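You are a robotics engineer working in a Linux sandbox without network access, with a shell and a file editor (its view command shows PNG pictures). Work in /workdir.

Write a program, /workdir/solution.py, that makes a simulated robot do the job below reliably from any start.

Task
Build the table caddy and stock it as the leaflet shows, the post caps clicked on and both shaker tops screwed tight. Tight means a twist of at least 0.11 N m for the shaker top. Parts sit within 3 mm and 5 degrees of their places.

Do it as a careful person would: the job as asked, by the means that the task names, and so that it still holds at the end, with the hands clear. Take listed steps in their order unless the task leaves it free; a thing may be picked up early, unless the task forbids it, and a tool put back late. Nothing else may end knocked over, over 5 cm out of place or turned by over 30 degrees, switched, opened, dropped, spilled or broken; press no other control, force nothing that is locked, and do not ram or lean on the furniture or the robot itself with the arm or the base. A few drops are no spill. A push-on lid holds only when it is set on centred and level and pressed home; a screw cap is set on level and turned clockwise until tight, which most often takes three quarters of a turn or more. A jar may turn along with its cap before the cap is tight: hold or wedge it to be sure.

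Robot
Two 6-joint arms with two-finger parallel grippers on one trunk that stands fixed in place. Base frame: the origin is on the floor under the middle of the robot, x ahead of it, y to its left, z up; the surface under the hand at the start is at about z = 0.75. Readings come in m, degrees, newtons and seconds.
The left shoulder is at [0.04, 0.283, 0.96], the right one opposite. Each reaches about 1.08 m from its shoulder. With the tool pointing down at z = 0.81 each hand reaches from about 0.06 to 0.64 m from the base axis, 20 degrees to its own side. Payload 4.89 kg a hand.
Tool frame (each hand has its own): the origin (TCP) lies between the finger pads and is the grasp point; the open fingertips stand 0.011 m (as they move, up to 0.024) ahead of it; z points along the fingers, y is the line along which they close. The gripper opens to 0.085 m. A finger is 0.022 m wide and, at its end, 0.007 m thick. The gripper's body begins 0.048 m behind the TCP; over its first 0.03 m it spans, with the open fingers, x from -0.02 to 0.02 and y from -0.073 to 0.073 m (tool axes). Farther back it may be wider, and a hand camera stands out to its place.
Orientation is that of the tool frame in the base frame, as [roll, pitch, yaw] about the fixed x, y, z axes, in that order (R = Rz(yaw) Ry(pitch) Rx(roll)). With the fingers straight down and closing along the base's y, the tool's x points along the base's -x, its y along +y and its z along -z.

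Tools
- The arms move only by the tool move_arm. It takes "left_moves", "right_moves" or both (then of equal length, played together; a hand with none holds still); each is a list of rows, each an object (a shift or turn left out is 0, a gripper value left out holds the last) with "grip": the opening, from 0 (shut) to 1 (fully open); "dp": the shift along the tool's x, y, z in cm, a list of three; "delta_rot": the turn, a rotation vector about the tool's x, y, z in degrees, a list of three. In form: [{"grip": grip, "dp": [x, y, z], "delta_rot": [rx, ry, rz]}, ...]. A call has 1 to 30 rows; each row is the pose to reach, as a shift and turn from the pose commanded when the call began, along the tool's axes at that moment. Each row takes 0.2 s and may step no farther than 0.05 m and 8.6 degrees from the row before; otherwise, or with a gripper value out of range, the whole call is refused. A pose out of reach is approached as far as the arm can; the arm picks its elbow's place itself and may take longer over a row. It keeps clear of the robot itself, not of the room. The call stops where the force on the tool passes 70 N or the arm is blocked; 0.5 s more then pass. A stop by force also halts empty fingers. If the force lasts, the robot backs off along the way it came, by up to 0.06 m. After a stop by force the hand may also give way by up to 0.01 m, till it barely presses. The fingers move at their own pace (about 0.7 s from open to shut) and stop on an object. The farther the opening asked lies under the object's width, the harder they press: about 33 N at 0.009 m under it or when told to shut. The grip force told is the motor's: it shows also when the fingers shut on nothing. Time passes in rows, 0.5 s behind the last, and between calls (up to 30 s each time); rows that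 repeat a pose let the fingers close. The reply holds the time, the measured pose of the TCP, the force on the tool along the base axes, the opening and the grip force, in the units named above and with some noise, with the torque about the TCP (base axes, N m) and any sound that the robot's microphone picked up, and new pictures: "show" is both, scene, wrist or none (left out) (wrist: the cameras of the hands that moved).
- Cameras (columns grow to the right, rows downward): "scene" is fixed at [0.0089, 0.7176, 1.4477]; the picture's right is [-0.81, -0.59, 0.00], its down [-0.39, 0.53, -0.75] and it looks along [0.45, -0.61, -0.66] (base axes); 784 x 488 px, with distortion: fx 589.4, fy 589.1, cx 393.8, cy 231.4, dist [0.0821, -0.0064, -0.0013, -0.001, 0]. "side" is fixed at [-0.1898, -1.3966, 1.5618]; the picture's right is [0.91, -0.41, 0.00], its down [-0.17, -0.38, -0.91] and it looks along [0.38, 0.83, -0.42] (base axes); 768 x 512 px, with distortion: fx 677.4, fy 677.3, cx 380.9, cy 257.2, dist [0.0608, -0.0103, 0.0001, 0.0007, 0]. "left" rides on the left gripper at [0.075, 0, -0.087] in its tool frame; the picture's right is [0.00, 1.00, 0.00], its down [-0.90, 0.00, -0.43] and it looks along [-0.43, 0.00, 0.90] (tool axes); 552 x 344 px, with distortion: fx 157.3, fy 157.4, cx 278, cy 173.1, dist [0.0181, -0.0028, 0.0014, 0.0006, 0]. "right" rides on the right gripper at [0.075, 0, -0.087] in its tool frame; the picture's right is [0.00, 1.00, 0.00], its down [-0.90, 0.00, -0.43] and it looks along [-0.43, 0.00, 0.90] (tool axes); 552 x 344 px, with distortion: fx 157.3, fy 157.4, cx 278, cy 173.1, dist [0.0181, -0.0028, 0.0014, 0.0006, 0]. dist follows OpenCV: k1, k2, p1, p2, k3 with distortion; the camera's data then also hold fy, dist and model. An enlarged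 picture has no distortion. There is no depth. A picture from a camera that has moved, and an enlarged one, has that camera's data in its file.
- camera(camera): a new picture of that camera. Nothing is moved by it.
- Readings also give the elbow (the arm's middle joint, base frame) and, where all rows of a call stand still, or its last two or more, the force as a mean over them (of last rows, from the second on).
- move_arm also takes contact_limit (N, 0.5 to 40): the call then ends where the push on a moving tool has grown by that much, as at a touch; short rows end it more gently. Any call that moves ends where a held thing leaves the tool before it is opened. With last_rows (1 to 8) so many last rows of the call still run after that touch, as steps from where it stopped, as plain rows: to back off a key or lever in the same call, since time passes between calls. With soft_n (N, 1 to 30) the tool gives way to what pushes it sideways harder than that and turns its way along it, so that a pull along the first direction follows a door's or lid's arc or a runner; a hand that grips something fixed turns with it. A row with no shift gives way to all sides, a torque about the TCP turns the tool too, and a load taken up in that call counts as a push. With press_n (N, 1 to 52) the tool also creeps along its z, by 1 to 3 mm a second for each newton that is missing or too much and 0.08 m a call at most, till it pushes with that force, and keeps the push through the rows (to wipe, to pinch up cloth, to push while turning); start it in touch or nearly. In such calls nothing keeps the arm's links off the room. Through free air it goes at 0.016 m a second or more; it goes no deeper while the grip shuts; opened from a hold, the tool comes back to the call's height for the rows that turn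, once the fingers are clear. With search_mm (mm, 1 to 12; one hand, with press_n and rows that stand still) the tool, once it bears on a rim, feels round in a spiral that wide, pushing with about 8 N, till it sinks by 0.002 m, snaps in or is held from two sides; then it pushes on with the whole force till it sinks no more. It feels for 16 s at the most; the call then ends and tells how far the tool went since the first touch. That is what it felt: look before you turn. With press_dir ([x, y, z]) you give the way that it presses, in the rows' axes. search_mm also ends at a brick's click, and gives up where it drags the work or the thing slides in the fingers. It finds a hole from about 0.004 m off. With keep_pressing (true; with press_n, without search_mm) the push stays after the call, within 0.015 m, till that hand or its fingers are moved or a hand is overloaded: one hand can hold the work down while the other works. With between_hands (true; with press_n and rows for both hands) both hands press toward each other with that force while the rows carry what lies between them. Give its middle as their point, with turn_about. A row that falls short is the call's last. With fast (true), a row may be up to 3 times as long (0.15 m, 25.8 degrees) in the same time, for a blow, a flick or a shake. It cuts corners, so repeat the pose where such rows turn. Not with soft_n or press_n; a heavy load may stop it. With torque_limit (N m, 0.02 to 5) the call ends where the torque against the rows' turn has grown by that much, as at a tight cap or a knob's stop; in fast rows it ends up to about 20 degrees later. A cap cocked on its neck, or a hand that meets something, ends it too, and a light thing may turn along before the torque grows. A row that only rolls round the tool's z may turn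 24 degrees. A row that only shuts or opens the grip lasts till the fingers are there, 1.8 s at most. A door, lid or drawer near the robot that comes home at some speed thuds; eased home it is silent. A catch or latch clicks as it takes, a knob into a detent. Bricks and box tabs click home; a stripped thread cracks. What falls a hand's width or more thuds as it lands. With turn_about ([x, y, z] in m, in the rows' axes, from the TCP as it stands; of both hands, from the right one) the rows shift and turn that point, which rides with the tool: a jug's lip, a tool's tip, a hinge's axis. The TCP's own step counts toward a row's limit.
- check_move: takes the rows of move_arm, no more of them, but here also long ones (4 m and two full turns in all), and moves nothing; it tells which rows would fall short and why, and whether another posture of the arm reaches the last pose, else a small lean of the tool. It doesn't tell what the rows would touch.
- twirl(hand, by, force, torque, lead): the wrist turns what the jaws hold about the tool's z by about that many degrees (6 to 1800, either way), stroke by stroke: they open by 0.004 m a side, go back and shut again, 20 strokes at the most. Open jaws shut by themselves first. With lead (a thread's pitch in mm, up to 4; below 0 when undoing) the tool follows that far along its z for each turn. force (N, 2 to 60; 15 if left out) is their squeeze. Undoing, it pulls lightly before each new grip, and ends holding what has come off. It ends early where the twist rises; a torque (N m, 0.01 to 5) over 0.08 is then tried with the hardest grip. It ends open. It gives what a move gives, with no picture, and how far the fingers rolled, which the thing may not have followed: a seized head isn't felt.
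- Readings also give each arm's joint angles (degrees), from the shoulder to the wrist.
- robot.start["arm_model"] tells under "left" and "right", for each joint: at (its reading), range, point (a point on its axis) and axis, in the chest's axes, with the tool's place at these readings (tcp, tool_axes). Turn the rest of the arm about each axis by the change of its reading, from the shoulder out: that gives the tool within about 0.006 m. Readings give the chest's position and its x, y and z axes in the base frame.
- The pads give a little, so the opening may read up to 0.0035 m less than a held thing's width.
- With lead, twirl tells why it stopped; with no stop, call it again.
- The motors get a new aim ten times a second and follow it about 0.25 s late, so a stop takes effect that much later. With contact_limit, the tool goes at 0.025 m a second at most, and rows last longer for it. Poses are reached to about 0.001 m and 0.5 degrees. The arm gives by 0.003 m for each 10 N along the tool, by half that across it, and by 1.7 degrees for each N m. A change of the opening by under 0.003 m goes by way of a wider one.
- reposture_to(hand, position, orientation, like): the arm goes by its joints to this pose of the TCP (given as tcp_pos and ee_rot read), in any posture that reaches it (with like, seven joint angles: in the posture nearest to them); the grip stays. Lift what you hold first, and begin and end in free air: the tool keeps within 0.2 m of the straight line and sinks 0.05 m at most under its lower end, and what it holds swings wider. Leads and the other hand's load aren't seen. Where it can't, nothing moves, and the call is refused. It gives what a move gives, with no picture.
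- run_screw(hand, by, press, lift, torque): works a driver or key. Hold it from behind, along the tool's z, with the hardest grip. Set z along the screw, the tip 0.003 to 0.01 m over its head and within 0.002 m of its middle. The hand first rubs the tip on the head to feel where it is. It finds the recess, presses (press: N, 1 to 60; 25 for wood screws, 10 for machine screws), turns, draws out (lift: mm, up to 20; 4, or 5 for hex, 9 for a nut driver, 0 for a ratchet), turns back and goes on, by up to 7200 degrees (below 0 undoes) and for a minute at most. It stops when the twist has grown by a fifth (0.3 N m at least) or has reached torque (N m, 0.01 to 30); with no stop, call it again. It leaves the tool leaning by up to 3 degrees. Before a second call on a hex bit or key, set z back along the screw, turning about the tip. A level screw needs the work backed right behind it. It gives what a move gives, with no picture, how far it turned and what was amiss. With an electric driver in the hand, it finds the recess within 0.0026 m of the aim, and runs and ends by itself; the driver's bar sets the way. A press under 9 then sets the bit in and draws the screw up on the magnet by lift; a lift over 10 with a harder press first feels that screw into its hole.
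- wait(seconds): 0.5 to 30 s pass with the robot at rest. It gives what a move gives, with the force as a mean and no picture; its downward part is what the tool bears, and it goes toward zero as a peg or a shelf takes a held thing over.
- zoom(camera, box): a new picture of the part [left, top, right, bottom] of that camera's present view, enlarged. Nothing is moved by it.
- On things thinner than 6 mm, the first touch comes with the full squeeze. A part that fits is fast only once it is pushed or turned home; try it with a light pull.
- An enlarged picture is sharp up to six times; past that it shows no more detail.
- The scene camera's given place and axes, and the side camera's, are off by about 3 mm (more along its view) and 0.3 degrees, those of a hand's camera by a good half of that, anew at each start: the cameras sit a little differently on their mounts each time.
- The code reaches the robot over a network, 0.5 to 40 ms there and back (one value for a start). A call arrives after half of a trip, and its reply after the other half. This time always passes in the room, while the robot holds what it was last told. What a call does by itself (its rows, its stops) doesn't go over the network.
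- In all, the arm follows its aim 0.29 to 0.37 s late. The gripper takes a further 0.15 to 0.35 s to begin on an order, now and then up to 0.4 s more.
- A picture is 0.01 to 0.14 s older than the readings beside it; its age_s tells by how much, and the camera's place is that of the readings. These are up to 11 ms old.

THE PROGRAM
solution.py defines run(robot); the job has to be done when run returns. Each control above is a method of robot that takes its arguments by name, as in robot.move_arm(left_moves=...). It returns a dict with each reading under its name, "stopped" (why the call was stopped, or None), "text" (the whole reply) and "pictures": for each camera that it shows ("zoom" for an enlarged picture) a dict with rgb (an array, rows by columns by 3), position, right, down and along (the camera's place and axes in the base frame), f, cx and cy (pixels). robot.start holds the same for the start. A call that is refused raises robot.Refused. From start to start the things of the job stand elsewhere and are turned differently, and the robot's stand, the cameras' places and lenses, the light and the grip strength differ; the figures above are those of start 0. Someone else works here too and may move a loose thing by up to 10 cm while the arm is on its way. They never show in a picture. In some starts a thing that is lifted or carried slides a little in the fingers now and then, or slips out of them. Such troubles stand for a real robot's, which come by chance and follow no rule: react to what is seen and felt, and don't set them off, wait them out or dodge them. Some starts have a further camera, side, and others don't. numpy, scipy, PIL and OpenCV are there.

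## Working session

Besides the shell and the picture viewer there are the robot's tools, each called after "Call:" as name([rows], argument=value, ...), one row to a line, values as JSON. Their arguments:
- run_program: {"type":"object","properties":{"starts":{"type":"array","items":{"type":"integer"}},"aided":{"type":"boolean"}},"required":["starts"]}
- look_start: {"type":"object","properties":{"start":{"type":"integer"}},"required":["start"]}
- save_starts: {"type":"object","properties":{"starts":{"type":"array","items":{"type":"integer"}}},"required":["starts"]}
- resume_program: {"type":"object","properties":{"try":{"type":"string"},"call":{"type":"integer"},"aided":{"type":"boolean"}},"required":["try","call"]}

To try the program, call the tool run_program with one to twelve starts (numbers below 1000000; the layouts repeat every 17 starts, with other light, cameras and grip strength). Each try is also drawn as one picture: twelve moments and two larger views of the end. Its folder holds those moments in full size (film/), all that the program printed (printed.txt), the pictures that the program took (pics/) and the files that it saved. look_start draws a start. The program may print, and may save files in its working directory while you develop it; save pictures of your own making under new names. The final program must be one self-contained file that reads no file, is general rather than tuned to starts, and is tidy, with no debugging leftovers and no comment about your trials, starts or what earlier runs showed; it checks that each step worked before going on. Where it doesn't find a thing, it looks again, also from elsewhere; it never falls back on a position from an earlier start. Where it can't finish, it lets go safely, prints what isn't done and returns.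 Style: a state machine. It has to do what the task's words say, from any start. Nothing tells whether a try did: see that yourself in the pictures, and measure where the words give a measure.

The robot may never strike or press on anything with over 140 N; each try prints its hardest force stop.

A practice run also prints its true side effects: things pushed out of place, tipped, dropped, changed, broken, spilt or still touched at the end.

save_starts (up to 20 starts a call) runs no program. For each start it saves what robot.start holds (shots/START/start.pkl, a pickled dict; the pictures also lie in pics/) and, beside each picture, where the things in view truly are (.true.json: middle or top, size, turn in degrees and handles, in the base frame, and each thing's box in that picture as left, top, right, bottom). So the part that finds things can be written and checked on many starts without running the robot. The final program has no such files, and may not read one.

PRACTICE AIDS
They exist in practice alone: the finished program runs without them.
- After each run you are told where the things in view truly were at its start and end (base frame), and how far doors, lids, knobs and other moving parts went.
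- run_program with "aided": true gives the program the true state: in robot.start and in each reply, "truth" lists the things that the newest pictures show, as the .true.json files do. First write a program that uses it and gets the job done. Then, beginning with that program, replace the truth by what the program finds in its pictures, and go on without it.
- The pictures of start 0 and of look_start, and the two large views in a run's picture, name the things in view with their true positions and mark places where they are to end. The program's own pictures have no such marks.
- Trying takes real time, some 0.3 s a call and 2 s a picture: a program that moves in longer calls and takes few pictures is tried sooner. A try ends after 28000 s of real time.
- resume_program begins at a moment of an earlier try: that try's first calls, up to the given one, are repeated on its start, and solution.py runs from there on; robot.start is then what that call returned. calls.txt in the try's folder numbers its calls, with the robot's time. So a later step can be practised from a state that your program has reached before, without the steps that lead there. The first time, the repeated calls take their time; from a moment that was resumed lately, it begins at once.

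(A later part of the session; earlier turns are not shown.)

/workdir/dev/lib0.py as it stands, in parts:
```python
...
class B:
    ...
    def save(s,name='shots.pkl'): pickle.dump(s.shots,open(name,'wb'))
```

Call:
run_program(starts=[191,194,195,196,201,203,204,205,206,207])

```text
start 191: the program ran to its end; ended at 1525 s after 977 calls; force stops 0; side effects: none; picture: runs/058_start191/film.png
truly, at the start (base frame, m): caddy base middle [0.613, 0.084, 0.791], turned 90.0 degrees; handle board middle [0.52, 0.448, 0.833], turned 0.0 degrees; long board middle [0.52, 0.408, 0.785], turned 0.0 degrees; end board middle [0.452, 0.322, 0.785], turned 0.0 degrees; cross divider middle [0.452, 0.279, 0.785], turned 0.0 degrees; long board middle [0.52, 0.365, 0.785], turned 0.0 degrees; end board middle [0.588, 0.322, 0.785], turned 0.0 degrees; cross divider middle [0.588, 0.279, 0.785], turned 0.0 degrees; salt pot middle [0.461, -0.035, 0.789], turned 73.0 degrees; pepper pot middle [0.523, -0.175, 0.797], turned 144.0 degrees; chilli pot middle [0.64, -0.258, 0.797], turned -146.0 degrees; toothpick pot middle [0.415, -0.42, 0.79], turned -155.0 degrees; sugar sachet carton middle [0.435, 0.073, 0.784], turned 14.0 degrees; cream napkin wad middle [0.625, -0.145, 0.81], turned -90.0 degrees; post cap middle [0.455, 0.186, 0.757], turned 159.0 degrees; post cap middle [0.386, -0.008, 0.757], turned -24.0 degrees
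truly, at the end (base frame, m): caddy base middle [0.612, 0.085, 0.791], turned 90.0 degrees; handle board middle [0.613, 0.084, 0.843], turned -90.0 degrees; long board middle [0.557, 0.085, 0.795], turned -90.0 degrees; end board middle [0.613, -0.029, 0.795], turned 0.0 degrees; cross divider middle [0.613, 0.026, 0.795], turned 0.0 degrees; long board middle [0.667, 0.086, 0.795], turned -90.0 degrees; end board middle [0.612, 0.199, 0.795], turned 0.0 degrees; cross divider middle [0.613, 0.143, 0.796], turned 1.0 degrees; salt pot middle [0.587, 0.17, 0.807], turned 0.0 degrees; pepper pot middle [0.586, 0.001, 0.807], turned -179.0 degrees; chilli pot middle [0.636, 0.17, 0.807], turned -90.0 degrees; toothpick pot middle [0.637, 0.0, 0.808], turned -90.0 degrees; sugar sachet carton middle [0.585, 0.084, 0.802], turned 90.0 degrees; cream napkin wad middle [0.639, 0.086, 0.82], turned 90.0 degrees; post cap middle [0.558, -0.029, 0.831], turned 115.0 degrees; post cap middle [0.667, -0.029, 0.831], turned -1.0 degrees
Trouble: the end board slipped out of the fingers.
Trouble: the handle slipped out of the fingers.
Trouble: the fingers did not close on the sugar carton.
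Trouble: the napkin wad slipped out of the fingers.
The caddy is built and stocked.

start 194: the program ran to its end; ended at 1409 s after 896 calls; force stops 0; side effects: none; picture: runs/058_start194/film.png
truly, at the start (base frame, m): caddy base middle [0.522, 0.089, 0.791], turned 4.0 degrees; handle board middle [0.51, 0.414, 0.833], turned 10.0 degrees; long board middle [0.517, 0.374, 0.785], turned 10.0 degrees; end board middle [0.464, 0.278, 0.785], turned 10.0 degrees; cross divider middle [0.472, 0.235, 0.785], turned 10.0 degrees; long board middle [0.524, 0.332, 0.785], turned 10.0 degrees; end board middle [0.599, 0.301, 0.785], turned 10.0 degrees; cross divider middle [0.606, 0.258, 0.785], turned 10.0 degrees; salt pot middle [0.567, -0.203, 0.797], turned -2.0 degrees; pepper pot middle [0.441, -0.164, 0.797], turned 72.0 degrees; chilli pot middle [0.419, -0.493, 0.789], turned -73.0 degrees; toothpick pot middle [0.604, -0.375, 0.798], turned 5.0 degrees; sugar sachet carton middle [0.511, -0.082, 0.784], turned -170.0 degrees; cream napkin wad middle [0.625, -0.195, 0.81], turned -90.0 degrees; post cap middle [0.429, -0.096, 0.757], turned -90.0 degrees; post cap middle [0.642, -0.029, 0.757], turned 123.0 degrees
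truly, at the end (base frame, m): caddy base middle [0.523, 0.09, 0.791], turned 4.0 degrees; handle board middle [0.523, 0.089, 0.843], turned 4.0 degrees; long board middle [0.518, 0.145, 0.795], turned 4.0 degrees; end board middle [0.409, 0.082, 0.795], turned -86.0 degrees; cross divider middle [0.464, 0.086, 0.795], turned -84.0 degrees; long board middle [0.527, 0.036, 0.795], turned 4.0 degrees; end board middle [0.637, 0.097, 0.795], turned -86.0 degrees; cross divider middle [0.582, 0.093, 0.795], turned -84.0 degrees; salt pot middle [0.605, 0.121, 0.807], turned 94.0 degrees; pepper pot middle [0.438, 0.11, 0.807], turned 93.0 degrees; chilli pot middle [0.609, 0.071, 0.807], turned 4.0 degrees; toothpick pot middle [0.441, 0.059, 0.808], turned -176.0 degrees; sugar sachet carton middle [0.52, 0.116, 0.802], turned -176.0 degrees; cream napkin wad middle [0.526, 0.062, 0.82], turned -177.0 degrees; post cap middle [0.405, 0.137, 0.831], turned -96.0 degrees; post cap middle [0.633, 0.152, 0.831], turned 117.0 degrees
Trouble: the fingers did not close on the pepper pot.
Trouble: the toothpick pot has shifted in the fingers.
The caddy is built and stocked.

start 195: the program ran to its end; ended at 1414 s after 886 calls; force stops 0; side effects: none; picture: runs/058_start195/film.png
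truly, at the start (base frame, m): caddy base middle [0.515, 0.185, 0.791], turned -90.0 degrees; handle board middle [0.458, 0.548, 0.833], turned 9.0 degrees; long board middle [0.465, 0.508, 0.785], turned 9.0 degrees; end board middle [0.412, 0.412, 0.785], turned 9.0 degrees; cross divider middle [0.419, 0.37, 0.785], turned 9.0 degrees; long board middle [0.472, 0.466, 0.785], turned 9.0 degrees; end board middle [0.546, 0.435, 0.785], turned 9.0 degrees; cross divider middle [0.553, 0.392, 0.785], turned 9.0 degrees; salt pot middle [0.625, 0.205, 0.789], turned -175.0 degrees; pepper pot middle [0.519, -0.324, 0.789], turned 52.0 degrees; chilli pot middle [0.528, -0.213, 0.797], turned 88.0 degrees; toothpick pot middle [0.333, -0.016, 0.798], turned 51.0 degrees; sugar sachet carton middle [0.434, -0.016, 0.792], turned 13.0 degrees; cream napkin wad middle [0.566, -0.037, 0.81], turned -87.0 degrees; post cap middle [0.362, 0.134, 0.757], turned -35.0 degrees; post cap middle [0.648, -0.096, 0.757], turned -121.0 degrees
truly, at the end (base frame, m): caddy base middle [0.515, 0.185, 0.791], turned -90.0 degrees; handle board middle [0.516, 0.185, 0.843], turned -90.0 degrees; long board middle [0.46, 0.185, 0.795], turned -90.0 degrees; end board middle [0.515, 0.071, 0.795], turned 0.0 degrees; cross divider middle [0.516, 0.127, 0.795], turned -2.0 degrees; long board middle [0.57, 0.184, 0.795], turned -90.0 degrees; end board middle [0.516, 0.299, 0.795], turned -1.0 degrees; cross divider middle [0.516, 0.244, 0.795], turned -2.0 degrees; salt pot middle [0.49, 0.269, 0.807], turned -180.0 degrees; pepper pot middle [0.488, 0.101, 0.807], turned 90.0 degrees; chilli pot middle [0.54, 0.269, 0.807], turned 90.0 degrees; toothpick pot middle [0.54, 0.101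, 0.808], turned 90.0 degrees; sugar sachet carton middle [0.489, 0.185, 0.802], turned -90.0 degrees; cream napkin wad middle [0.542, 0.185, 0.82], turned -91.0 degrees; post cap middle [0.57, 0.299, 0.831], turned -8.0 degrees; post cap middle [0.461, 0.299, 0.831], turned -49.0 degrees
The caddy is built and stocked.

start 196: the program ran to its end; ended at 1579 s after 1049 calls; force stops 0; side effects: none; picture: runs/058_start196/film.png
truly, at the start (base frame, m): caddy base middle [0.444, 0.125, 0.791], turned -89.0 degrees; handle board middle [0.447, 0.488, 0.833], turned 5.0 degrees; long board middle [0.45, 0.447, 0.785], turned 5.0 degrees; end board middle [0.389, 0.356, 0.785], turned 5.0 degrees; cross divider middle [0.393, 0.313, 0.785], turned 5.0 degrees; long board middle [0.454, 0.405, 0.785], turned 5.0 degrees; end board middle [0.525, 0.367, 0.785], turned 5.0 degrees; cross divider middle [0.528, 0.324, 0.785], turned 5.0 degrees; salt pot middle [0.529, -0.332, 0.789], turned 43.0 degrees; pepper pot middle [0.45, -0.335, 0.789], turned 125.0 degrees; chilli pot middle [0.478, -0.208, 0.797], turned -166.0 degrees; toothpick pot middle [0.369, -0.072, 0.798], turned -66.0 degrees; sugar sachet carton middle [0.453, -0.095, 0.792], turned -90.0 degrees; cream napkin wad middle [0.525, -0.095, 0.81], turned -90.0 degrees; post cap middle [0.353, -0.224, 0.765], turned -4.0 degrees; post cap middle [0.278, -0.303, 0.757], turned 28.0 degrees
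truly, at the end (base frame, m): caddy base middle [0.445, 0.125, 0.791], turned -89.0 degrees; handle board middle [0.446, 0.125, 0.843], turned -89.0 degrees; long board middle [0.39, 0.123, 0.795], turned -89.0 degrees; end board middle [0.448, 0.011, 0.795], turned 1.0 degrees; cross divider middle [0.447, 0.066, 0.795], turned 4.0 degrees; long board middle [0.499, 0.127, 0.795], turned -89.0 degrees; end board middle [0.442, 0.239, 0.795], turned 1.0 degrees; cross divider middle [0.444, 0.184, 0.795], turned 2.0 degrees; salt pot middle [0.416, 0.208, 0.807], turned 94.0 degrees; pepper pot middle [0.422, 0.04, 0.807], turned 179.0 degrees; chilli pot middle [0.468, 0.211, 0.807], turned -89.0 degrees; toothpick pot middle [0.473, 0.041, 0.808], turned 4.0 degrees; sugar sachet carton middle [0.418, 0.124, 0.802], turned -88.0 degrees; cream napkin wad middle [0.472, 0.126, 0.82], turned 91.0 degrees; post cap middle [0.496, 0.24, 0.831], turned 42.0 degrees; post cap middle [0.502, 0.012, 0.831], turned 4.0 degrees
Trouble: the handle does not enter its slots.
Trouble: the sugar carton has shifted in the fingers.
The caddy is built and stocked.

start 201: the program ran to its end; ended at 1408 s after 895 calls; force stops 0; side effects: none; picture: runs/058_start201/film.png
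truly, at the start (base frame, m): caddy base middle [0.627, 0.131, 0.791], turned -97.0 degrees; handle board middle [0.556, 0.514, 0.833], turned 14.0 degrees; long board middle [0.566, 0.475, 0.785], turned 14.0 degrees; end board middle [0.521, 0.375, 0.785], turned 14.0 degrees; cross divider middle [0.531, 0.333, 0.785], turned 14.0 degrees; long board middle [0.576, 0.433, 0.785], turned 14.0 degrees; end board middle [0.653, 0.408, 0.785], turned 14.0 degrees; cross divider middle [0.663, 0.366, 0.785], turned 14.0 degrees; salt pot middle [0.434, 0.015, 0.789], turned 100.0 degrees; pepper pot middle [0.448, -0.136, 0.797], turned -90.0 degrees; chilli pot middle [0.549, -0.24, 0.797], turned -10.0 degrees; toothpick pot middle [0.512, -0.044, 0.798], turned -84.0 degrees; sugar sachet carton middle [0.641, -0.365, 0.77], turned 9.0 degrees; cream napkin wad middle [0.675, -0.095, 0.81], turned -90.0 degrees; post cap middle [0.587, -0.168, 0.765], turned -40.0 degrees; post cap middle [0.505, 0.097, 0.757], turned -122.0 degrees
truly, at the end (base frame, m): caddy base middle [0.627, 0.132, 0.791], turned -98.0 degrees; handle board middle [0.628, 0.131, 0.843], turned -98.0 degrees; long board middle [0.572, 0.138, 0.795], turned -98.0 degrees; end board middle [0.612, 0.019, 0.795], turned -8.0 degrees; cross divider middle [0.62, 0.073, 0.795], turned -6.0 degrees; long board middle [0.681, 0.124, 0.795], turned -98.0 degrees; end board middle [0.643, 0.245, 0.795], turned -8.0 degrees; cross divider middle [0.636, 0.189, 0.795], turned -6.0 degrees; salt pot middle [0.612, 0.219, 0.807], turned 83.0 degrees; pepper pot middle [0.592, 0.051, 0.807], turned -97.0 degrees; chilli pot middle [0.663, 0.212, 0.807], turned -7.0 degrees; toothpick pot middle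 [0.642, 0.044, 0.808], turned -97.0 degrees; sugar sachet carton middle [0.6, 0.134, 0.802], turned -96.0 degrees; cream napkin wad middle [0.655, 0.128, 0.82], turned -98.0 degrees; post cap middle [0.696, 0.237, 0.831], turned -25.0 degrees; post cap middle [0.588, 0.252, 0.831], turned -81.0 degrees
The caddy is built and stocked.

start 203: the program ran to its end; ended at 1677 s after 1005 calls; force stops 0; side effects: none; picture: runs/058_start203/film.png
truly, at the start (base frame, m): caddy base middle [0.467, 0.135, 0.791], turned 92.0 degrees; handle board middle [0.455, 0.489, 0.833], turned -8.0 degrees; long board middle [0.449, 0.449, 0.785], turned -8.0 degrees; end board middle [0.37, 0.373, 0.785], turned -8.0 degrees; cross divider middle [0.364, 0.33, 0.785], turned -8.0 degrees; long board middle [0.443, 0.406, 0.785], turned -8.0 degrees; end board middle [0.505, 0.354, 0.785], turned -8.0 degrees; cross divider middle [0.499, 0.312, 0.785], turned -8.0 degrees; salt pot middle [0.399, -0.16, 0.797], turned -21.0 degrees; pepper pot middle [0.342, 0.037, 0.789], turned 94.0 degrees; chilli pot middle [0.513, -0.196, 0.797], turned 81.0 degrees; toothpick pot middle [0.566, -0.302, 0.794], turned -106.0 degrees; sugar sachet carton middle [0.313, 0.166, 0.784], turned 111.0 degrees; cream napkin wad middle [0.516, -0.099, 0.81], turned -92.0 degrees; post cap middle [0.574, 0.008, 0.757], turned 67.0 degrees; post cap middle [0.279, 0.015, 0.757], turned -161.0 degrees
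truly, at the end (base frame, m): caddy base middle [0.468, 0.135, 0.791], turned 92.0 degrees; handle board middle [0.469, 0.135, 0.843], turned -88.0 degrees; long board middle [0.413, 0.132, 0.795], turned -88.0 degrees; end board middle [0.473, 0.021, 0.795], turned 2.0 degrees; cross divider middle [0.471, 0.076, 0.795], turned 2.0 degrees; long board middle [0.523, 0.137, 0.795], turned -88.0 degrees; end board middle [0.464, 0.249, 0.795], turned 2.0 degrees; cross divider middle [0.466, 0.194, 0.795], turned 5.0 degrees; salt pot middle [0.439, 0.218, 0.807], turned 92.0 degrees; pepper pot middle [0.447, 0.049, 0.807], turned 92.0 degrees; chilli pot middle [0.489, 0.221, 0.807], turned 93.0 degrees; toothpick pot middle [0.498, 0.051, 0.808], turned -88.0 degrees; sugar sachet carton middle [0.441, 0.133, 0.802], turned 94.0 degrees; cream napkin wad middle [0.495, 0.137, 0.82], turned -88.0 degrees; post cap middle [0.517, 0.251, 0.831], turned 116.0 degrees; post cap middle [0.409, 0.247, 0.831], turned -117.0 degrees
The caddy is built and stocked.

start 204: the program ran to its end; ended at 1532 s after 1027 calls; force stops 0; side effects: none; picture: runs/058_start204/film.png
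truly, at the start (base frame, m): caddy base middle [0.48, 0.125, 0.791], turned -90.0 degrees; handle board middle [0.438, 0.48, 0.833], turned -5.0 degrees; long board middle [0.435, 0.44, 0.785], turned -5.0 degrees; end board middle [0.36, 0.359, 0.785], turned -5.0 degrees; cross divider middle [0.357, 0.316, 0.785], turned -5.0 degrees; long board middle [0.431, 0.397, 0.785], turned -5.0 degrees; end board middle [0.496, 0.349, 0.785], turned -5.0 degrees; cross divider middle [0.492, 0.306, 0.785], turned -5.0 degrees; salt pot middle [0.353, 0.069, 0.789], turned 111.0 degrees; pepper pot middle [0.343, 0.198, 0.789], turned 100.0 degrees; chilli pot middle [0.312, -0.217, 0.797], turned -173.0 degrees; toothpick pot middle [0.319, -0.377, 0.79], turned 61.0 degrees; sugar sachet carton middle [0.428, -0.081, 0.792], turned -16.0 degrees; cream napkin wad middle [0.525, -0.095, 0.81], turned -90.0 degrees; post cap middle [0.582, -0.079, 0.757], turned 101.0 degrees; post cap middle [0.427, -0.363, 0.757], turned -73.0 degrees
truly, at the end (base frame, m): caddy base middle [0.481, 0.124, 0.791], turned -90.0 degrees; handle board middle [0.482, 0.125, 0.843], turned -90.0 degrees; long board middle [0.426, 0.124, 0.795], turned -90.0 degrees; end board middle [0.481, 0.011, 0.795], turned 0.0 degrees; cross divider middle [0.481, 0.067, 0.795], turned -1.0 degrees; long board middle [0.536, 0.124, 0.795], turned -90.0 degrees; end board middle [0.482, 0.239, 0.795], turned 0.0 degrees; cross divider middle [0.482, 0.184, 0.796], turned -2.0 degrees; salt pot middle [0.456, 0.208, 0.807], turned 90.0 degrees; pepper pot middle [0.455, 0.04, 0.807], turned 91.0 degrees; chilli pot middle [0.507, 0.208, 0.807], turned 180.0 degrees; toothpick pot middle [0.506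, 0.041, 0.808], turned 90.0 degrees; sugar sachet carton middle [0.454, 0.125, 0.802], turned -90.0 degrees; cream napkin wad middle [0.507, 0.125, 0.82], turned -91.0 degrees; post cap middle [0.427, 0.239, 0.831], turned 70.0 degrees; post cap middle [0.536, 0.238, 0.831], turned 81.0 degrees
Trouble: the divider does not enter its slots.
The caddy is built and stocked.

start 205: the program ran to its end; ended at 1641 s after 1004 calls; force stops 0; side effects: none; picture: runs/058_start205/film.png
truly, at the start (base frame, m): caddy base middle [0.389, -0.007, 0.791], turned 13.0 degrees; handle board middle [0.426, 0.42, 0.833], turned 8.0 degrees; long board middle [0.432, 0.38, 0.785], turned 8.0 degrees; end board middle [0.377, 0.285, 0.785], turned 8.0 degrees; cross divider middle [0.383, 0.243, 0.785], turned 8.0 degrees; long board middle [0.438, 0.338, 0.785], turned 8.0 degrees; end board middle [0.512, 0.305, 0.785], turned 8.0 degrees; cross divider middle [0.518, 0.262, 0.785], turned 8.0 degrees; salt pot middle [0.409, 0.165, 0.789], turned 55.0 degrees; pepper pot middle [0.385, -0.339, 0.797], turned 8.0 degrees; chilli pot middle [0.375, -0.147, 0.797], turned 77.0 degrees; toothpick pot middle [0.475, -0.322, 0.798], turned 77.0 degrees; sugar sachet carton middle [0.453, -0.195, 0.792], turned -90.0 degrees; cream napkin wad middle [0.525, -0.195, 0.81], turned -90.0 degrees; post cap middle [0.266, -0.134, 0.757], turned -67.0 degrees; post cap middle [0.27, -0.365, 0.757], turned 45.0 degrees
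truly, at the end (base frame, m): caddy base middle [0.389, -0.006, 0.791], turned 13.0 degrees; handle board middle [0.389, -0.007, 0.843], turned 13.0 degrees; long board middle [0.376, 0.047, 0.795], turned 13.0 degrees; end board middle [0.278, -0.032, 0.795], turned -77.0 degrees; cross divider middle [0.332, -0.02, 0.795], turned -80.0 degrees; long board middle [0.401, -0.06, 0.795], turned 13.0 degrees; end board middle [0.5, 0.018, 0.795], turned -77.0 degrees; cross divider middle [0.446, 0.005, 0.795], turned -77.0 degrees; salt pot middle [0.465, 0.037, 0.807], turned 13.0 degrees; pepper pot middle [0.3, -0.001, 0.807], turned 14.0 degrees; chilli pot middle [0.478, -0.013, 0.807], turned -78.0 degrees; toothpick pot middle [0.313, -0.049, 0.808], turned -167.0 degrees; sugar sachet carton middle [0.383, 0.02, 0.802], turned 12.0 degrees; cream napkin wad middle [0.396, -0.032, 0.82], turned 13.0 degrees; post cap middle [0.29, -0.084, 0.831], turned -60.0 degrees; post cap middle [0.266, 0.022, 0.831], turned 150.0 degrees
Trouble: the long board slipped out of the fingers.
Trouble: the chilli pot has shifted in the fingers.
Trouble: the chilli pot does not go down to its place.
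The caddy is built and stocked.

start 206: the program ran to its end; ended at 1345 s after 864 calls; force stops 0; side effects: none; picture: runs/058_start206/film.png
truly, at the start (base frame, m): caddy base middle [0.592, 0.181, 0.791], turned -94.0 degrees; handle board middle [0.532, 0.548, 0.833], turned -1.0 degrees; long board middle [0.531, 0.508, 0.785], turned -1.0 degrees; end board middle [0.462, 0.423, 0.785], turned -1.0 degrees; cross divider middle [0.462, 0.38, 0.785], turned -1.0 degrees; long board middle [0.531, 0.465, 0.785], turned -1.0 degrees; end board middle [0.598, 0.421, 0.785], turned -1.0 degrees; cross divider middle [0.597, 0.378, 0.785], turned -1.0 degrees; salt pot middle [0.407, -0.29, 0.789], turned 46.0 degrees; pepper pot middle [0.41, 0.061, 0.793], turned 28.0 degrees; chilli pot middle [0.427, -0.049, 0.797], turned -176.0 degrees; toothpick pot middle [0.687, -0.082, 0.79], turned -94.0 degrees; sugar sachet carton middle [0.598, -0.212, 0.792], turned -167.0 degrees; cream napkin wad middle [0.619, -0.041, 0.81], turned -92.0 degrees; post cap middle [0.465, 0.292, 0.757], turned -55.0 degrees; post cap middle [0.462, 0.135, 0.757], turned -152.0 degrees
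truly, at the end (base frame, m): caddy base middle [0.592, 0.181, 0.791], turned -95.0 degrees; handle board middle [0.593, 0.18, 0.843], turned -95.0 degrees; long board middle [0.537, 0.184, 0.795], turned -95.0 degrees; end board middle [0.583, 0.066, 0.795], turned -5.0 degrees; cross divider middle [0.588, 0.122, 0.795], turned -3.0 degrees; long board middle [0.647, 0.176, 0.795], turned -95.0 degrees; end board middle [0.602, 0.294, 0.795], turned -5.0 degrees; cross divider middle [0.597, 0.238, 0.795], turned -4.0 degrees; salt pot middle [0.574, 0.267, 0.807], turned 87.0 degrees; pepper pot middle [0.559, 0.099, 0.807], turned 85.0 degrees; chilli pot middle [0.624, 0.262, 0.807], turned -95.0 degrees; toothpick pot middle [0.611, 0.095, 0.808], turned -95.0 degrees; sugar sachet carton middle [0.565, 0.181, 0.802], turned -94.0 degrees; cream napkin wad middle [0.62, 0.179, 0.82], turned -95.0 degrees; post cap middle [0.547, 0.299, 0.831], turned -44.0 degrees; post cap middle [0.656, 0.29, 0.831], turned -168.0 degrees
The caddy is built and stocked.

start 207: the program ran to its end; ended at 1395 s after 874 calls; force stops 0; side effects: none; picture: runs/058_start207/film.png
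truly, at the start (base frame, m): caddy base middle [0.489, 0.096, 0.791], turned -90.0 degrees; handle board middle [0.48, 0.447, 0.833], turned -2.0 degrees; long board middle [0.478, 0.407, 0.785], turned -2.0 degrees; end board middle [0.408, 0.323, 0.785], turned -2.0 degrees; cross divider middle [0.407, 0.28, 0.785], turned -2.0 degrees; long board middle [0.477, 0.364, 0.785], turned -2.0 degrees; end board middle [0.544, 0.319, 0.785], turned -2.0 degrees; cross divider middle [0.543, 0.276, 0.785], turned -2.0 degrees; salt pot middle [0.347, 0.019, 0.789], turned -89.0 degrees; pepper pot middle [0.346, -0.234, 0.797], turned -8.0 degrees; chilli pot middle [0.439, -0.363, 0.793], turned 119.0 degrees; toothpick pot middle [0.559, -0.287, 0.798], turned 100.0 degrees; sugar sachet carton middle [0.459, -0.094, 0.792], turned 159.0 degrees; cream napkin wad middle [0.575, -0.145, 0.81], turned -90.0 degrees; post cap middle [0.318, -0.164, 0.757], turned -158.0 degrees; post cap middle [0.381, 0.077, 0.757], turned -81.0 degrees
truly, at the end (base frame, m): caddy base middle [0.489, 0.097, 0.791], turned -90.0 degrees; handle board middle [0.49, 0.096, 0.843], turned -90.0 degrees; long board middle [0.434, 0.097, 0.795], turned -90.0 degrees; end board middle [0.49, -0.018, 0.795], turned 0.0 degrees; cross divider middle [0.49, 0.037, 0.796], turned 0.0 degrees; long board middle [0.544, 0.096, 0.795], turned -90.0 degrees; end board middle [0.49, 0.21, 0.795], turned 0.0 degrees; cross divider middle [0.49, 0.154, 0.795], turned 2.0 degrees; salt pot middle [0.465, 0.181, 0.807], turned -91.0 degrees; pepper pot middle [0.464, 0.014, 0.807], turned 0.0 degrees; chilli pot middle [0.514, 0.182, 0.807], turned 180.0 degrees; toothpick pot middle [0.515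, 0.012, 0.808], turned -180.0 degrees; sugar sachet carton middle [0.463, 0.096, 0.802], turned 90.0 degrees; cream napkin wad middle [0.517, 0.096, 0.82], turned -90.0 degrees; post cap middle [0.544, 0.211, 0.831], turned 150.0 degrees; post cap middle [0.435, -0.017, 0.831], turned -103.0 degrees
The caddy is built and stocked.
```

```bash
cd /workdir && cat > tmp/t058.txt <<'EOF'
191 caddy base middle [0.612, 0.085, 0.791], turned 90.0 degrees; handle board middle [0.613, 0.084, 0.843], turned -90.0 degrees; long board middle [0.557, 0.085, 0.795], turned -90.0 degrees; end board middle [0.613, -0.029, 0.795], turned 0.0 degrees; cross divider middle [0.613, 0.026, 0.795], turned 0.0 degrees; long board middle [0.667, 0.086, 0.795], turned -90.0 degrees; end board middle [0.612, 0.199, 0.795], turned 0.0 degrees; cross divider middle [0.613, 0.143, 0.796], turned 1.0 degrees; salt pot middle [0.587, 0.17, 0.807], turned 0.0 degrees; pepper pot middle [0.586, 0.001, 0.807], turned -179.0 degrees; chilli pot middle [0.636, 0.17, 0.807], turned -90.0 degrees; toothpick pot middle [0.637, 0.0, 0.808], turned -90.0 degrees; sugar sachet carton middle [0.585, 0.084, 0.802], turned 90.0 degrees; cream napkin wad middle [0.639, 0.086, 0.82], turned 90.0 degrees; post cap middle [0.558, -0.029, 0.831], turned 115.0 degrees; post cap middle [0.667, -0.029, 0.831], turned -1.0 degrees
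194 caddy base middle [0.523, 0.09, 0.791], turned 4.0 degrees; handle board middle [0.523, 0.089, 0.843], turned 4.0 degrees; long board middle [0.518, 0.145, 0.795], turned 4.0 degrees; end board middle [0.409, 0.082, 0.795], turned -86.0 degrees; cross divider middle [0.464, 0.086, 0.795], turned -84.0 degrees; long board middle [0.527, 0.036, 0.795], turned 4.0 degrees; end board middle [0.637, 0.097, 0.795], turned -86.0 degrees; cross divider middle [0.582, 0.093, 0.795], turned -84.0 degrees; salt pot middle [0.605, 0.121, 0.807], turned 94.0 degrees; pepper pot middle [0.438, 0.11, 0.807], turned 93.0 degrees; chilli pot middle [0.609, 0.071, 0.807], turned 4.0 degrees; toothpick pot middle [0.441, 0.059, 0.808], turned -176.0 degrees; sugar sachet carton middle [0.52, 0.116, 0.802], turned -176.0 degrees; cream napkin wad middle [0.526, 0.062, 0.82], turned -177.0 degrees; post cap middle [0.405, 0.137, 0.831], turned -96.0 degrees; post cap middle [0.633, 0.152, 0.831], turned 117.0 degrees
195 caddy base middle [0.515, 0.185, 0.791], turned -90.0 degrees; handle board middle [0.516, 0.185, 0.843], turned -90.0 degrees; long board middle [0.46, 0.185, 0.795], turned -90.0 degrees; end board middle [0.515, 0.071, 0.795], turned 0.0 degrees; cross divider middle [0.516, 0.127, 0.795], turned -2.0 degrees; long board middle [0.57, 0.184, 0.795], turned -90.0 degrees; end board middle [0.516, 0.299, 0.795], turned -1.0 degrees; cross divider middle [0.516, 0.244, 0.795], turned -2.0 degrees; salt pot middle [0.49, 0.269, 0.807], turned -180.0 degrees; pepper pot middle [0.488, 0.101, 0.807], turned 90.0 degrees; chilli pot middle [0.54, 0.269, 0.807], turned 90.0 degrees; toothpick pot middle [0.54, 0.101, 0.808], turned 90.0 degrees; sugar sachet carton middle [0.489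, 0.185, 0.802], turned -90.0 degrees; cream napkin wad middle [0.542, 0.185, 0.82], turned -91.0 degrees; post cap middle [0.57, 0.299, 0.831], turned -8.0 degrees; post cap middle [0.461, 0.299, 0.831], turned -49.0 degrees
196 caddy base middle [0.445, 0.125, 0.791], turned -89.0 degrees; handle board middle [0.446, 0.125, 0.843], turned -89.0 degrees; long board middle [0.39, 0.123, 0.795], turned -89.0 degrees; end board middle [0.448, 0.011, 0.795], turned 1.0 degrees; cross divider middle [0.447, 0.066, 0.795], turned 4.0 degrees; long board middle [0.499, 0.127, 0.795], turned -89.0 degrees; end board middle [0.442, 0.239, 0.795], turned 1.0 degrees; cross divider middle [0.444, 0.184, 0.795], turned 2.0 degrees; salt pot middle [0.416, 0.208, 0.807], turned 94.0 degrees; pepper pot middle [0.422, 0.04, 0.807], turned 179.0 degrees; chilli pot middle [0.468, 0.211, 0.807], turned -89.0 degrees; toothpick pot middle [0.473, 0.041, 0.808], turned 4.0 degrees; sugar sachet carton middle [0.418, 0.124, 0.802], turned -88.0 degrees; cream napkin wad middle [0.472, 0.126, 0.82], turned 91.0 degrees; post cap middle [0.496, 0.24, 0.831], turned 42.0 degrees; post cap middle [0.502, 0.012, 0.831], turned 4.0 degrees
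201 caddy base middle [0.627, 0.132, 0.791], turned -98.0 degrees; handle board middle [0.628, 0.131, 0.843], turned -98.0 degrees; long board middle [0.572, 0.138, 0.795], turned -98.0 degrees; end board middle [0.612, 0.019, 0.795], turned -8.0 degrees; cross divider middle [0.62, 0.073, 0.795], turned -6.0 degrees; long board middle [0.681, 0.124, 0.795], turned -98.0 degrees; end board middle [0.643, 0.245, 0.795], turned -8.0 degrees; cross divider middle [0.636, 0.189, 0.795], turned -6.0 degrees; salt pot middle [0.612, 0.219, 0.807], turned 83.0 degrees; pepper pot middle [0.592, 0.051, 0.807], turned -97.0 degrees; chilli pot middle [0.663, 0.212, 0.807], turned -7.0 degrees; toothpick pot middle [0.642, 0.044, 0.808], turned -97.0 degrees; sugar sachet carton middle [0.6, 0.134, 0.802], turned -96.0 degrees; cream napkin wad middle [0.655, 0.128, 0.82], turned -98.0 degrees; post cap middle [0.696, 0.237, 0.831], turned -25.0 degrees; post cap middle [0.588, 0.252, 0.831], turned -81.0 degrees
203 caddy base middle [0.468, 0.135, 0.791], turned 92.0 degrees; handle board middle [0.469, 0.135, 0.843], turned -88.0 degrees; long board middle [0.413, 0.132, 0.795], turned -88.0 degrees; end board middle [0.473, 0.021, 0.795], turned 2.0 degrees; cross divider middle [0.471, 0.076, 0.795], turned 2.0 degrees; long board middle [0.523, 0.137, 0.795], turned -88.0 degrees; end board middle [0.464, 0.249, 0.795], turned 2.0 degrees; cross divider middle [0.466, 0.194, 0.795], turned 5.0 degrees; salt pot middle [0.439, 0.218, 0.807], turned 92.0 degrees; pepper pot middle [0.447, 0.049, 0.807], turned 92.0 degrees; chilli pot middle [0.489, 0.221, 0.807], turned 93.0 degrees; toothpick pot middle [0.498, 0.051, 0.808], turned -88.0 degrees; sugar sachet carton middle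 [0.441, 0.133, 0.802], turned 94.0 degrees; cream napkin wad middle [0.495, 0.137, 0.82], turned -88.0 degrees; post cap middle [0.517, 0.251, 0.831], turned 116.0 degrees; post cap middle [0.409, 0.247, 0.831], turned -117.0 degrees
204 caddy base middle [0.481, 0.124, 0.791], turned -90.0 degrees; handle board middle [0.482, 0.125, 0.843], turned -90.0 degrees; long board middle [0.426, 0.124, 0.795], turned -90.0 degrees; end board middle [0.481, 0.011, 0.795], turned 0.0 degrees; cross divider middle [0.481, 0.067, 0.795], turned -1.0 degrees; long board middle [0.536, 0.124, 0.795], turned -90.0 degrees; end board middle [0.482, 0.239, 0.795], turned 0.0 degrees; cross divider middle [0.482, 0.184, 0.796], turned -2.0 degrees; salt pot middle [0.456, 0.208, 0.807], turned 90.0 degrees; pepper pot middle [0.455, 0.04, 0.807], turned 91.0 degrees; chilli pot middle [0.507, 0.208, 0.807], turned 180.0 degrees; toothpick pot middle [0.506, 0.041, 0.808], turned 90.0 degrees; sugar sachet carton middle [0.454, 0.125, 0.802], turned -90.0 degrees; cream napkin wad middle [0.507, 0.125, 0.82], turned -91.0 degrees; post cap middle [0.427, 0.239, 0.831], turned 70.0 degrees; post cap middle [0.536, 0.238, 0.831], turned 81.0 degrees
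205 caddy base middle [0.389, -0.006, 0.791], turned 13.0 degrees; handle board middle [0.389, -0.007, 0.843], turned 13.0 degrees; long board middle [0.376, 0.047, 0.795], turned 13.0 degrees; end board middle [0.278, -0.032, 0.795], turned -77.0 degrees; cross divider middle [0.332, -0.02, 0.795], turned -80.0 degrees; long board middle [0.401, -0.06, 0.795], turned 13.0 degrees; end board middle [0.5, 0.018, 0.795], turned -77.0 degrees; cross divider middle [0.446, 0.005, 0.795], turned -77.0 degrees; salt pot middle [0.465, 0.037, 0.807], turned 13.0 degrees; pepper pot middle [0.3, -0.001, 0.807], turned 14.0 degrees; chilli pot middle [0.478, -0.013, 0.807], turned -78.0 degrees; toothpick pot middle [0.313, -0.049, 0.808], turned -167.0 degrees; sugar sachet carton middle [0.383, 0.02, 0.802], turned 12.0 degrees; cream napkin wad middle [0.396, -0.032, 0.82], turned 13.0 degrees; post cap middle [0.29, -0.084, 0.831], turned -60.0 degrees; post cap middle [0.266, 0.022, 0.831], turned 150.0 degrees
206 caddy base middle [0.592, 0.181, 0.791], turned -95.0 degrees; handle board middle [0.593, 0.18, 0.843], turned -95.0 degrees; long board middle [0.537, 0.184, 0.795], turned -95.0 degrees; end board middle [0.583, 0.066, 0.795], turned -5.0 degrees; cross divider middle [0.588, 0.122, 0.795], turned -3.0 degrees; long board middle [0.647, 0.176, 0.795], turned -95.0 degrees; end board middle [0.602, 0.294, 0.795], turned -5.0 degrees; cross divider middle [0.597, 0.238, 0.795], turned -4.0 degrees; salt pot middle [0.574, 0.267, 0.807], turned 87.0 degrees; pepper pot middle [0.559, 0.099, 0.807], turned 85.0 degrees; chilli pot middle [0.624, 0.262, 0.807], turned -95.0 degrees; toothpick pot middle [0.611, 0.095, 0.808], turned -95.0 degrees; sugar sachet carton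 middle [0.565, 0.181, 0.802], turned -94.0 degrees; cream napkin wad middle [0.62, 0.179, 0.82], turned -95.0 degrees; post cap middle [0.547, 0.299, 0.831], turned -44.0 degrees; post cap middle [0.656, 0.29, 0.831], turned -168.0 degrees
207 caddy base middle [0.489, 0.097, 0.791], turned -90.0 degrees; handle board middle [0.49, 0.096, 0.843], turned -90.0 degrees; long board middle [0.434, 0.097, 0.795], turned -90.0 degrees; end board middle [0.49, -0.018, 0.795], turned 0.0 degrees; cross divider middle [0.49, 0.037, 0.796], turned 0.0 degrees; long board middle [0.544, 0.096, 0.795], turned -90.0 degrees; end board middle [0.49, 0.21, 0.795], turned 0.0 degrees; cross divider middle [0.49, 0.154, 0.795], turned 2.0 degrees; salt pot middle [0.465, 0.181, 0.807], turned -91.0 degrees; pepper pot middle [0.464, 0.014, 0.807], turned 0.0 degrees; chilli pot middle [0.514, 0.182, 0.807], turned 180.0 degrees; toothpick pot middle [0.515, 0.012, 0.808], turned -180.0 degrees; sugar sachet carton middle [0.463, 0.096, 0.802], turned 90.0 degrees; cream napkin wad middle [0.517, 0.096, 0.82], turned -90.0 degrees; post cap middle [0.544, 0.211, 0.831], turned 150.0 degrees; post cap middle [0.435, -0.017, 0.831], turned -103.0 degrees
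EOF
python3 dev/chk.py tmp/t058.txt; python3 - <<'EOF'
from PIL import Image
import glob,re
W=Image.new('RGB',(6*280,7*178))
k=0
for s in [191,194,195,196,201,203,204,205,206,207]:
    fs=sorted(glob.glob(f'runs/058_start{s}/pics/*.png'),key=lambda f:int(re.findall(r'/(\d+)_',f)[-1]))[-16:]
    for f in [fs[0],fs[1],fs[8],fs[9]]:
        im=Image.open(f).convert('RGB'); im.thumbnail((280,178)); W.paste(im,(k%6*280,k//6*178)); k+=1
W.save('tmp/last058.png')
EOF
cat runs/058_start*/printed.txt | sort | uniq -c | sort -rn; md5sum solution.py runs/058_start*/solution.py | cut -c1-32 | sort | uniq -c; grep -n "TIGHT_TWIST" solution.py; grep -nE "open\(|pickle|truth|import " solution.py
```

```text
191 frame 180.0 worst shift 1.7 mm (chilli pot) worst turn 1 (cross divider) z [843, 795, 795, 795, 795, 795, 796, 807, 807, 807, 808, 802, 820, 831, 831]
194 frame 180.0 worst shift 1.6 mm (sugar sachet carton) worst turn 2 (cross divider) z [843, 795, 795, 795, 795, 795, 795, 807, 807, 807, 808, 802, 820, 831, 831]
195 frame 0.0 worst shift 1.5 mm (pepper pot) worst turn 2 (cross divider) z [843, 795, 795, 795, 795, 795, 795, 807, 807, 807, 808, 802, 820, 831, 831]
196 frame 0.0 worst shift 2.1 mm (salt pot) worst turn 3 (cross divider) z [843, 795, 795, 795, 795, 795, 795, 807, 807, 807, 808, 802, 820, 831, 831]
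201 frame 0.0 worst shift 2.3 mm (pepper pot) worst turn 2 (cross divider) z [843, 795, 795, 795, 795, 795, 795, 807, 807, 807, 808, 802, 820, 831, 831]
203 frame 180.0 worst shift 1.8 mm (pepper pot) worst turn 3 (cross divider) z [843, 795, 795, 795, 795, 795, 795, 807, 807, 807, 808, 802, 820, 831, 831]
204 frame 0.0 worst shift 1.8 mm (cross divider) worst turn 2 (cross divider) z [843, 795, 795, 795, 795, 795, 796, 807, 807, 807, 808, 802, 820, 831, 831]
205 frame 180.0 worst shift 2.2 mm (cross divider) worst turn 3 (cross divider) z [843, 795, 795, 795, 795, 795, 795, 807, 807, 807, 808, 802, 820, 831, 831]
206 frame 0.0 worst shift 2.4 mm (sugar sachet carton) worst turn 2 (cross divider) z [843, 795, 795, 795, 795, 795, 795, 807, 807, 807, 808, 802, 820, 831, 831]
207 frame 0.0 worst shift 1.8 mm (cross divider) worst turn 2 (cross divider) z [843, 795, 795, 796, 795, 795, 795, 807, 807, 807, 808, 802, 820, 831, 831]
     10 The caddy is built and stocked.
      1 Trouble: the toothpick pot has shifted in the fingers.
      1 Trouble: the sugar carton has shifted in the fingers.
      1 Trouble: the napkin wad slipped out of the fingers.
      1 Trouble: the long board slipped out of the fingers.
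      1 Trouble: the handle slipped out of the fingers.
      1 Trouble: the handle does not enter its slots.
      1 Trouble: the fingers did not close on the sugar carton.
      1 Trouble: the fingers did not close on the pepper pot.
      1 Trouble: the end board slipped out of the fingers.
      1 Trouble: the divider does not enter its slots.
      1 Trouble: the chilli pot has shifted in the fingers.
      1 Trouble: the chilli pot does not go down to its place.
     11 838999ba8a0b5db957cd74547185d1fc
1959:TIGHT_TWIST, POCKET, WEDGED = 0.2, np.array([86.8, 26.8]) * MM, 30
2065:        return not arm.play([*rows, arm.aim @ spin(Z, degrees)], torque_limit=TIGHT_TWIST)
8:import collections
9:import functools
10:import itertools
11:import math
13:import cv2
14:import numpy as np
15:from scipy import ndimage
16:from scipy.spatial import ConvexHull
17:from scipy.spatial.transform import Rotation
```

View /workdir/tmp/last058.png

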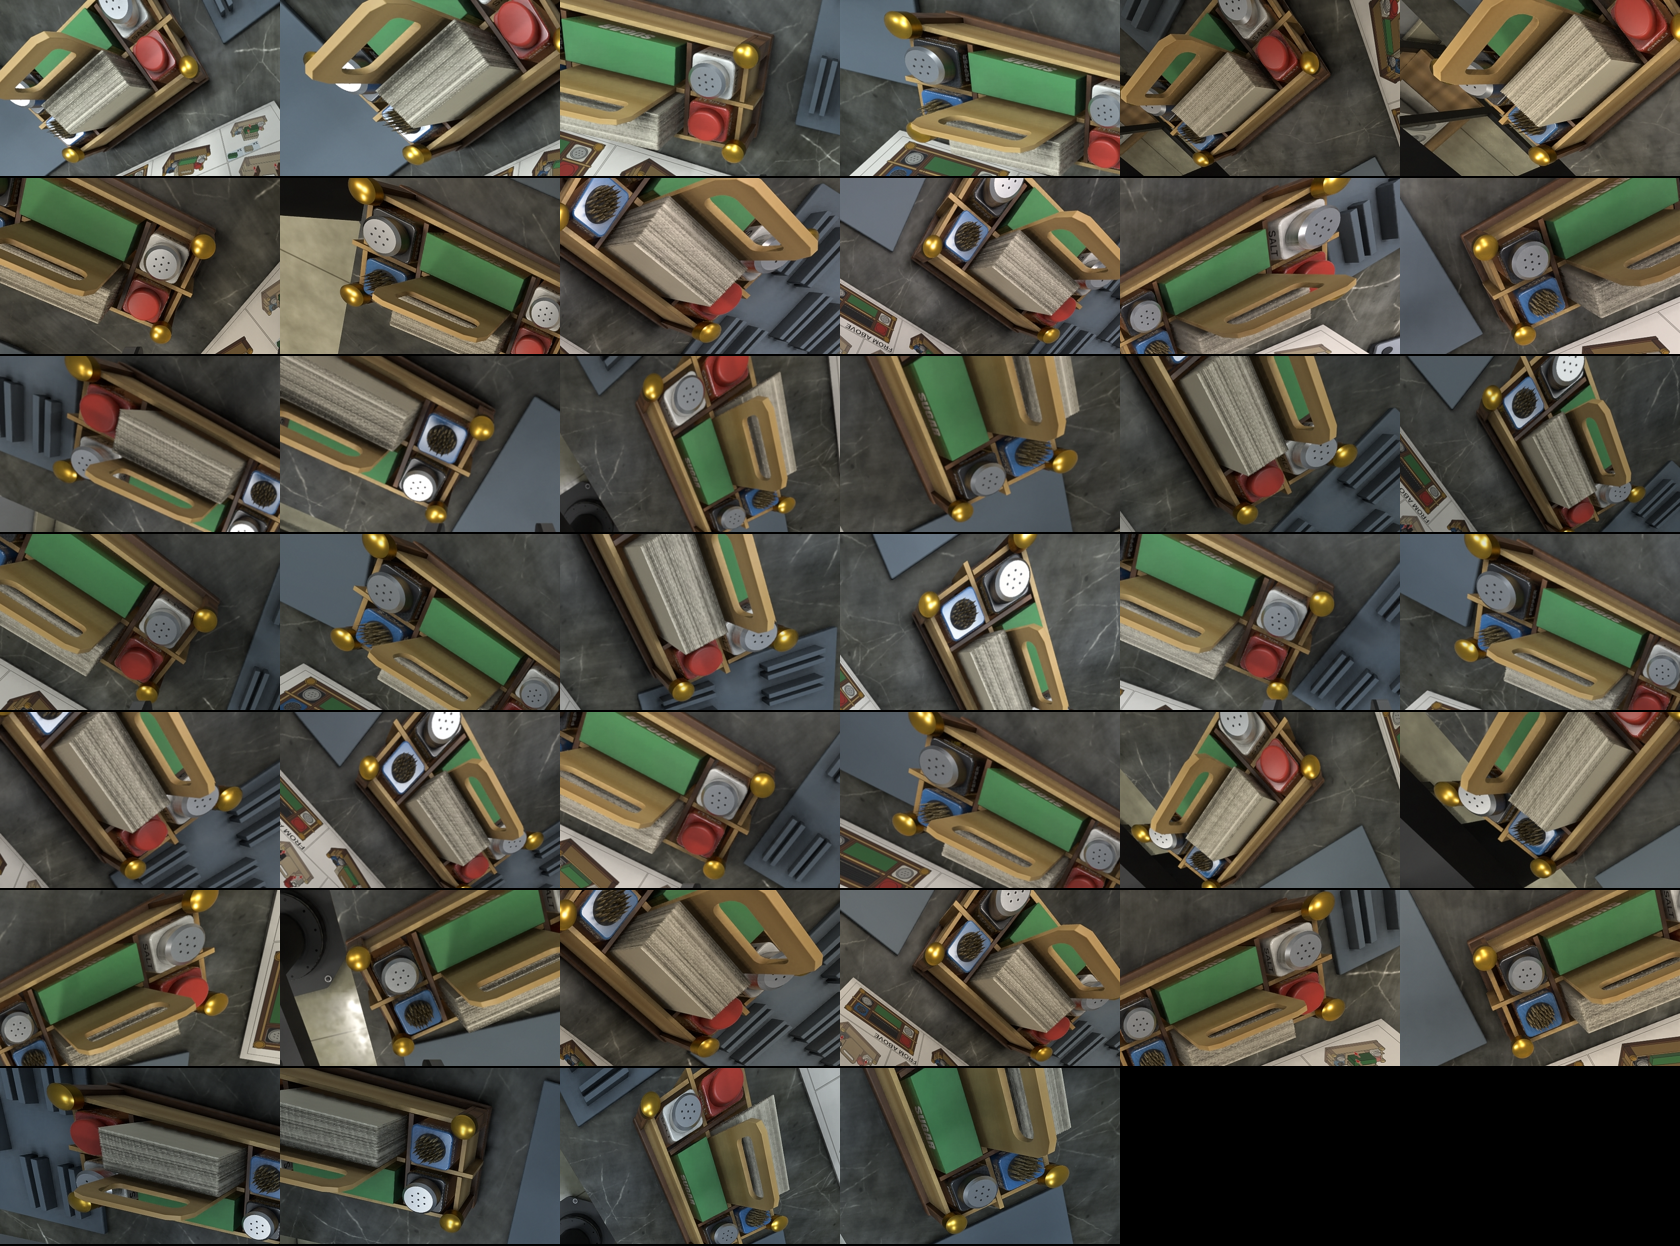

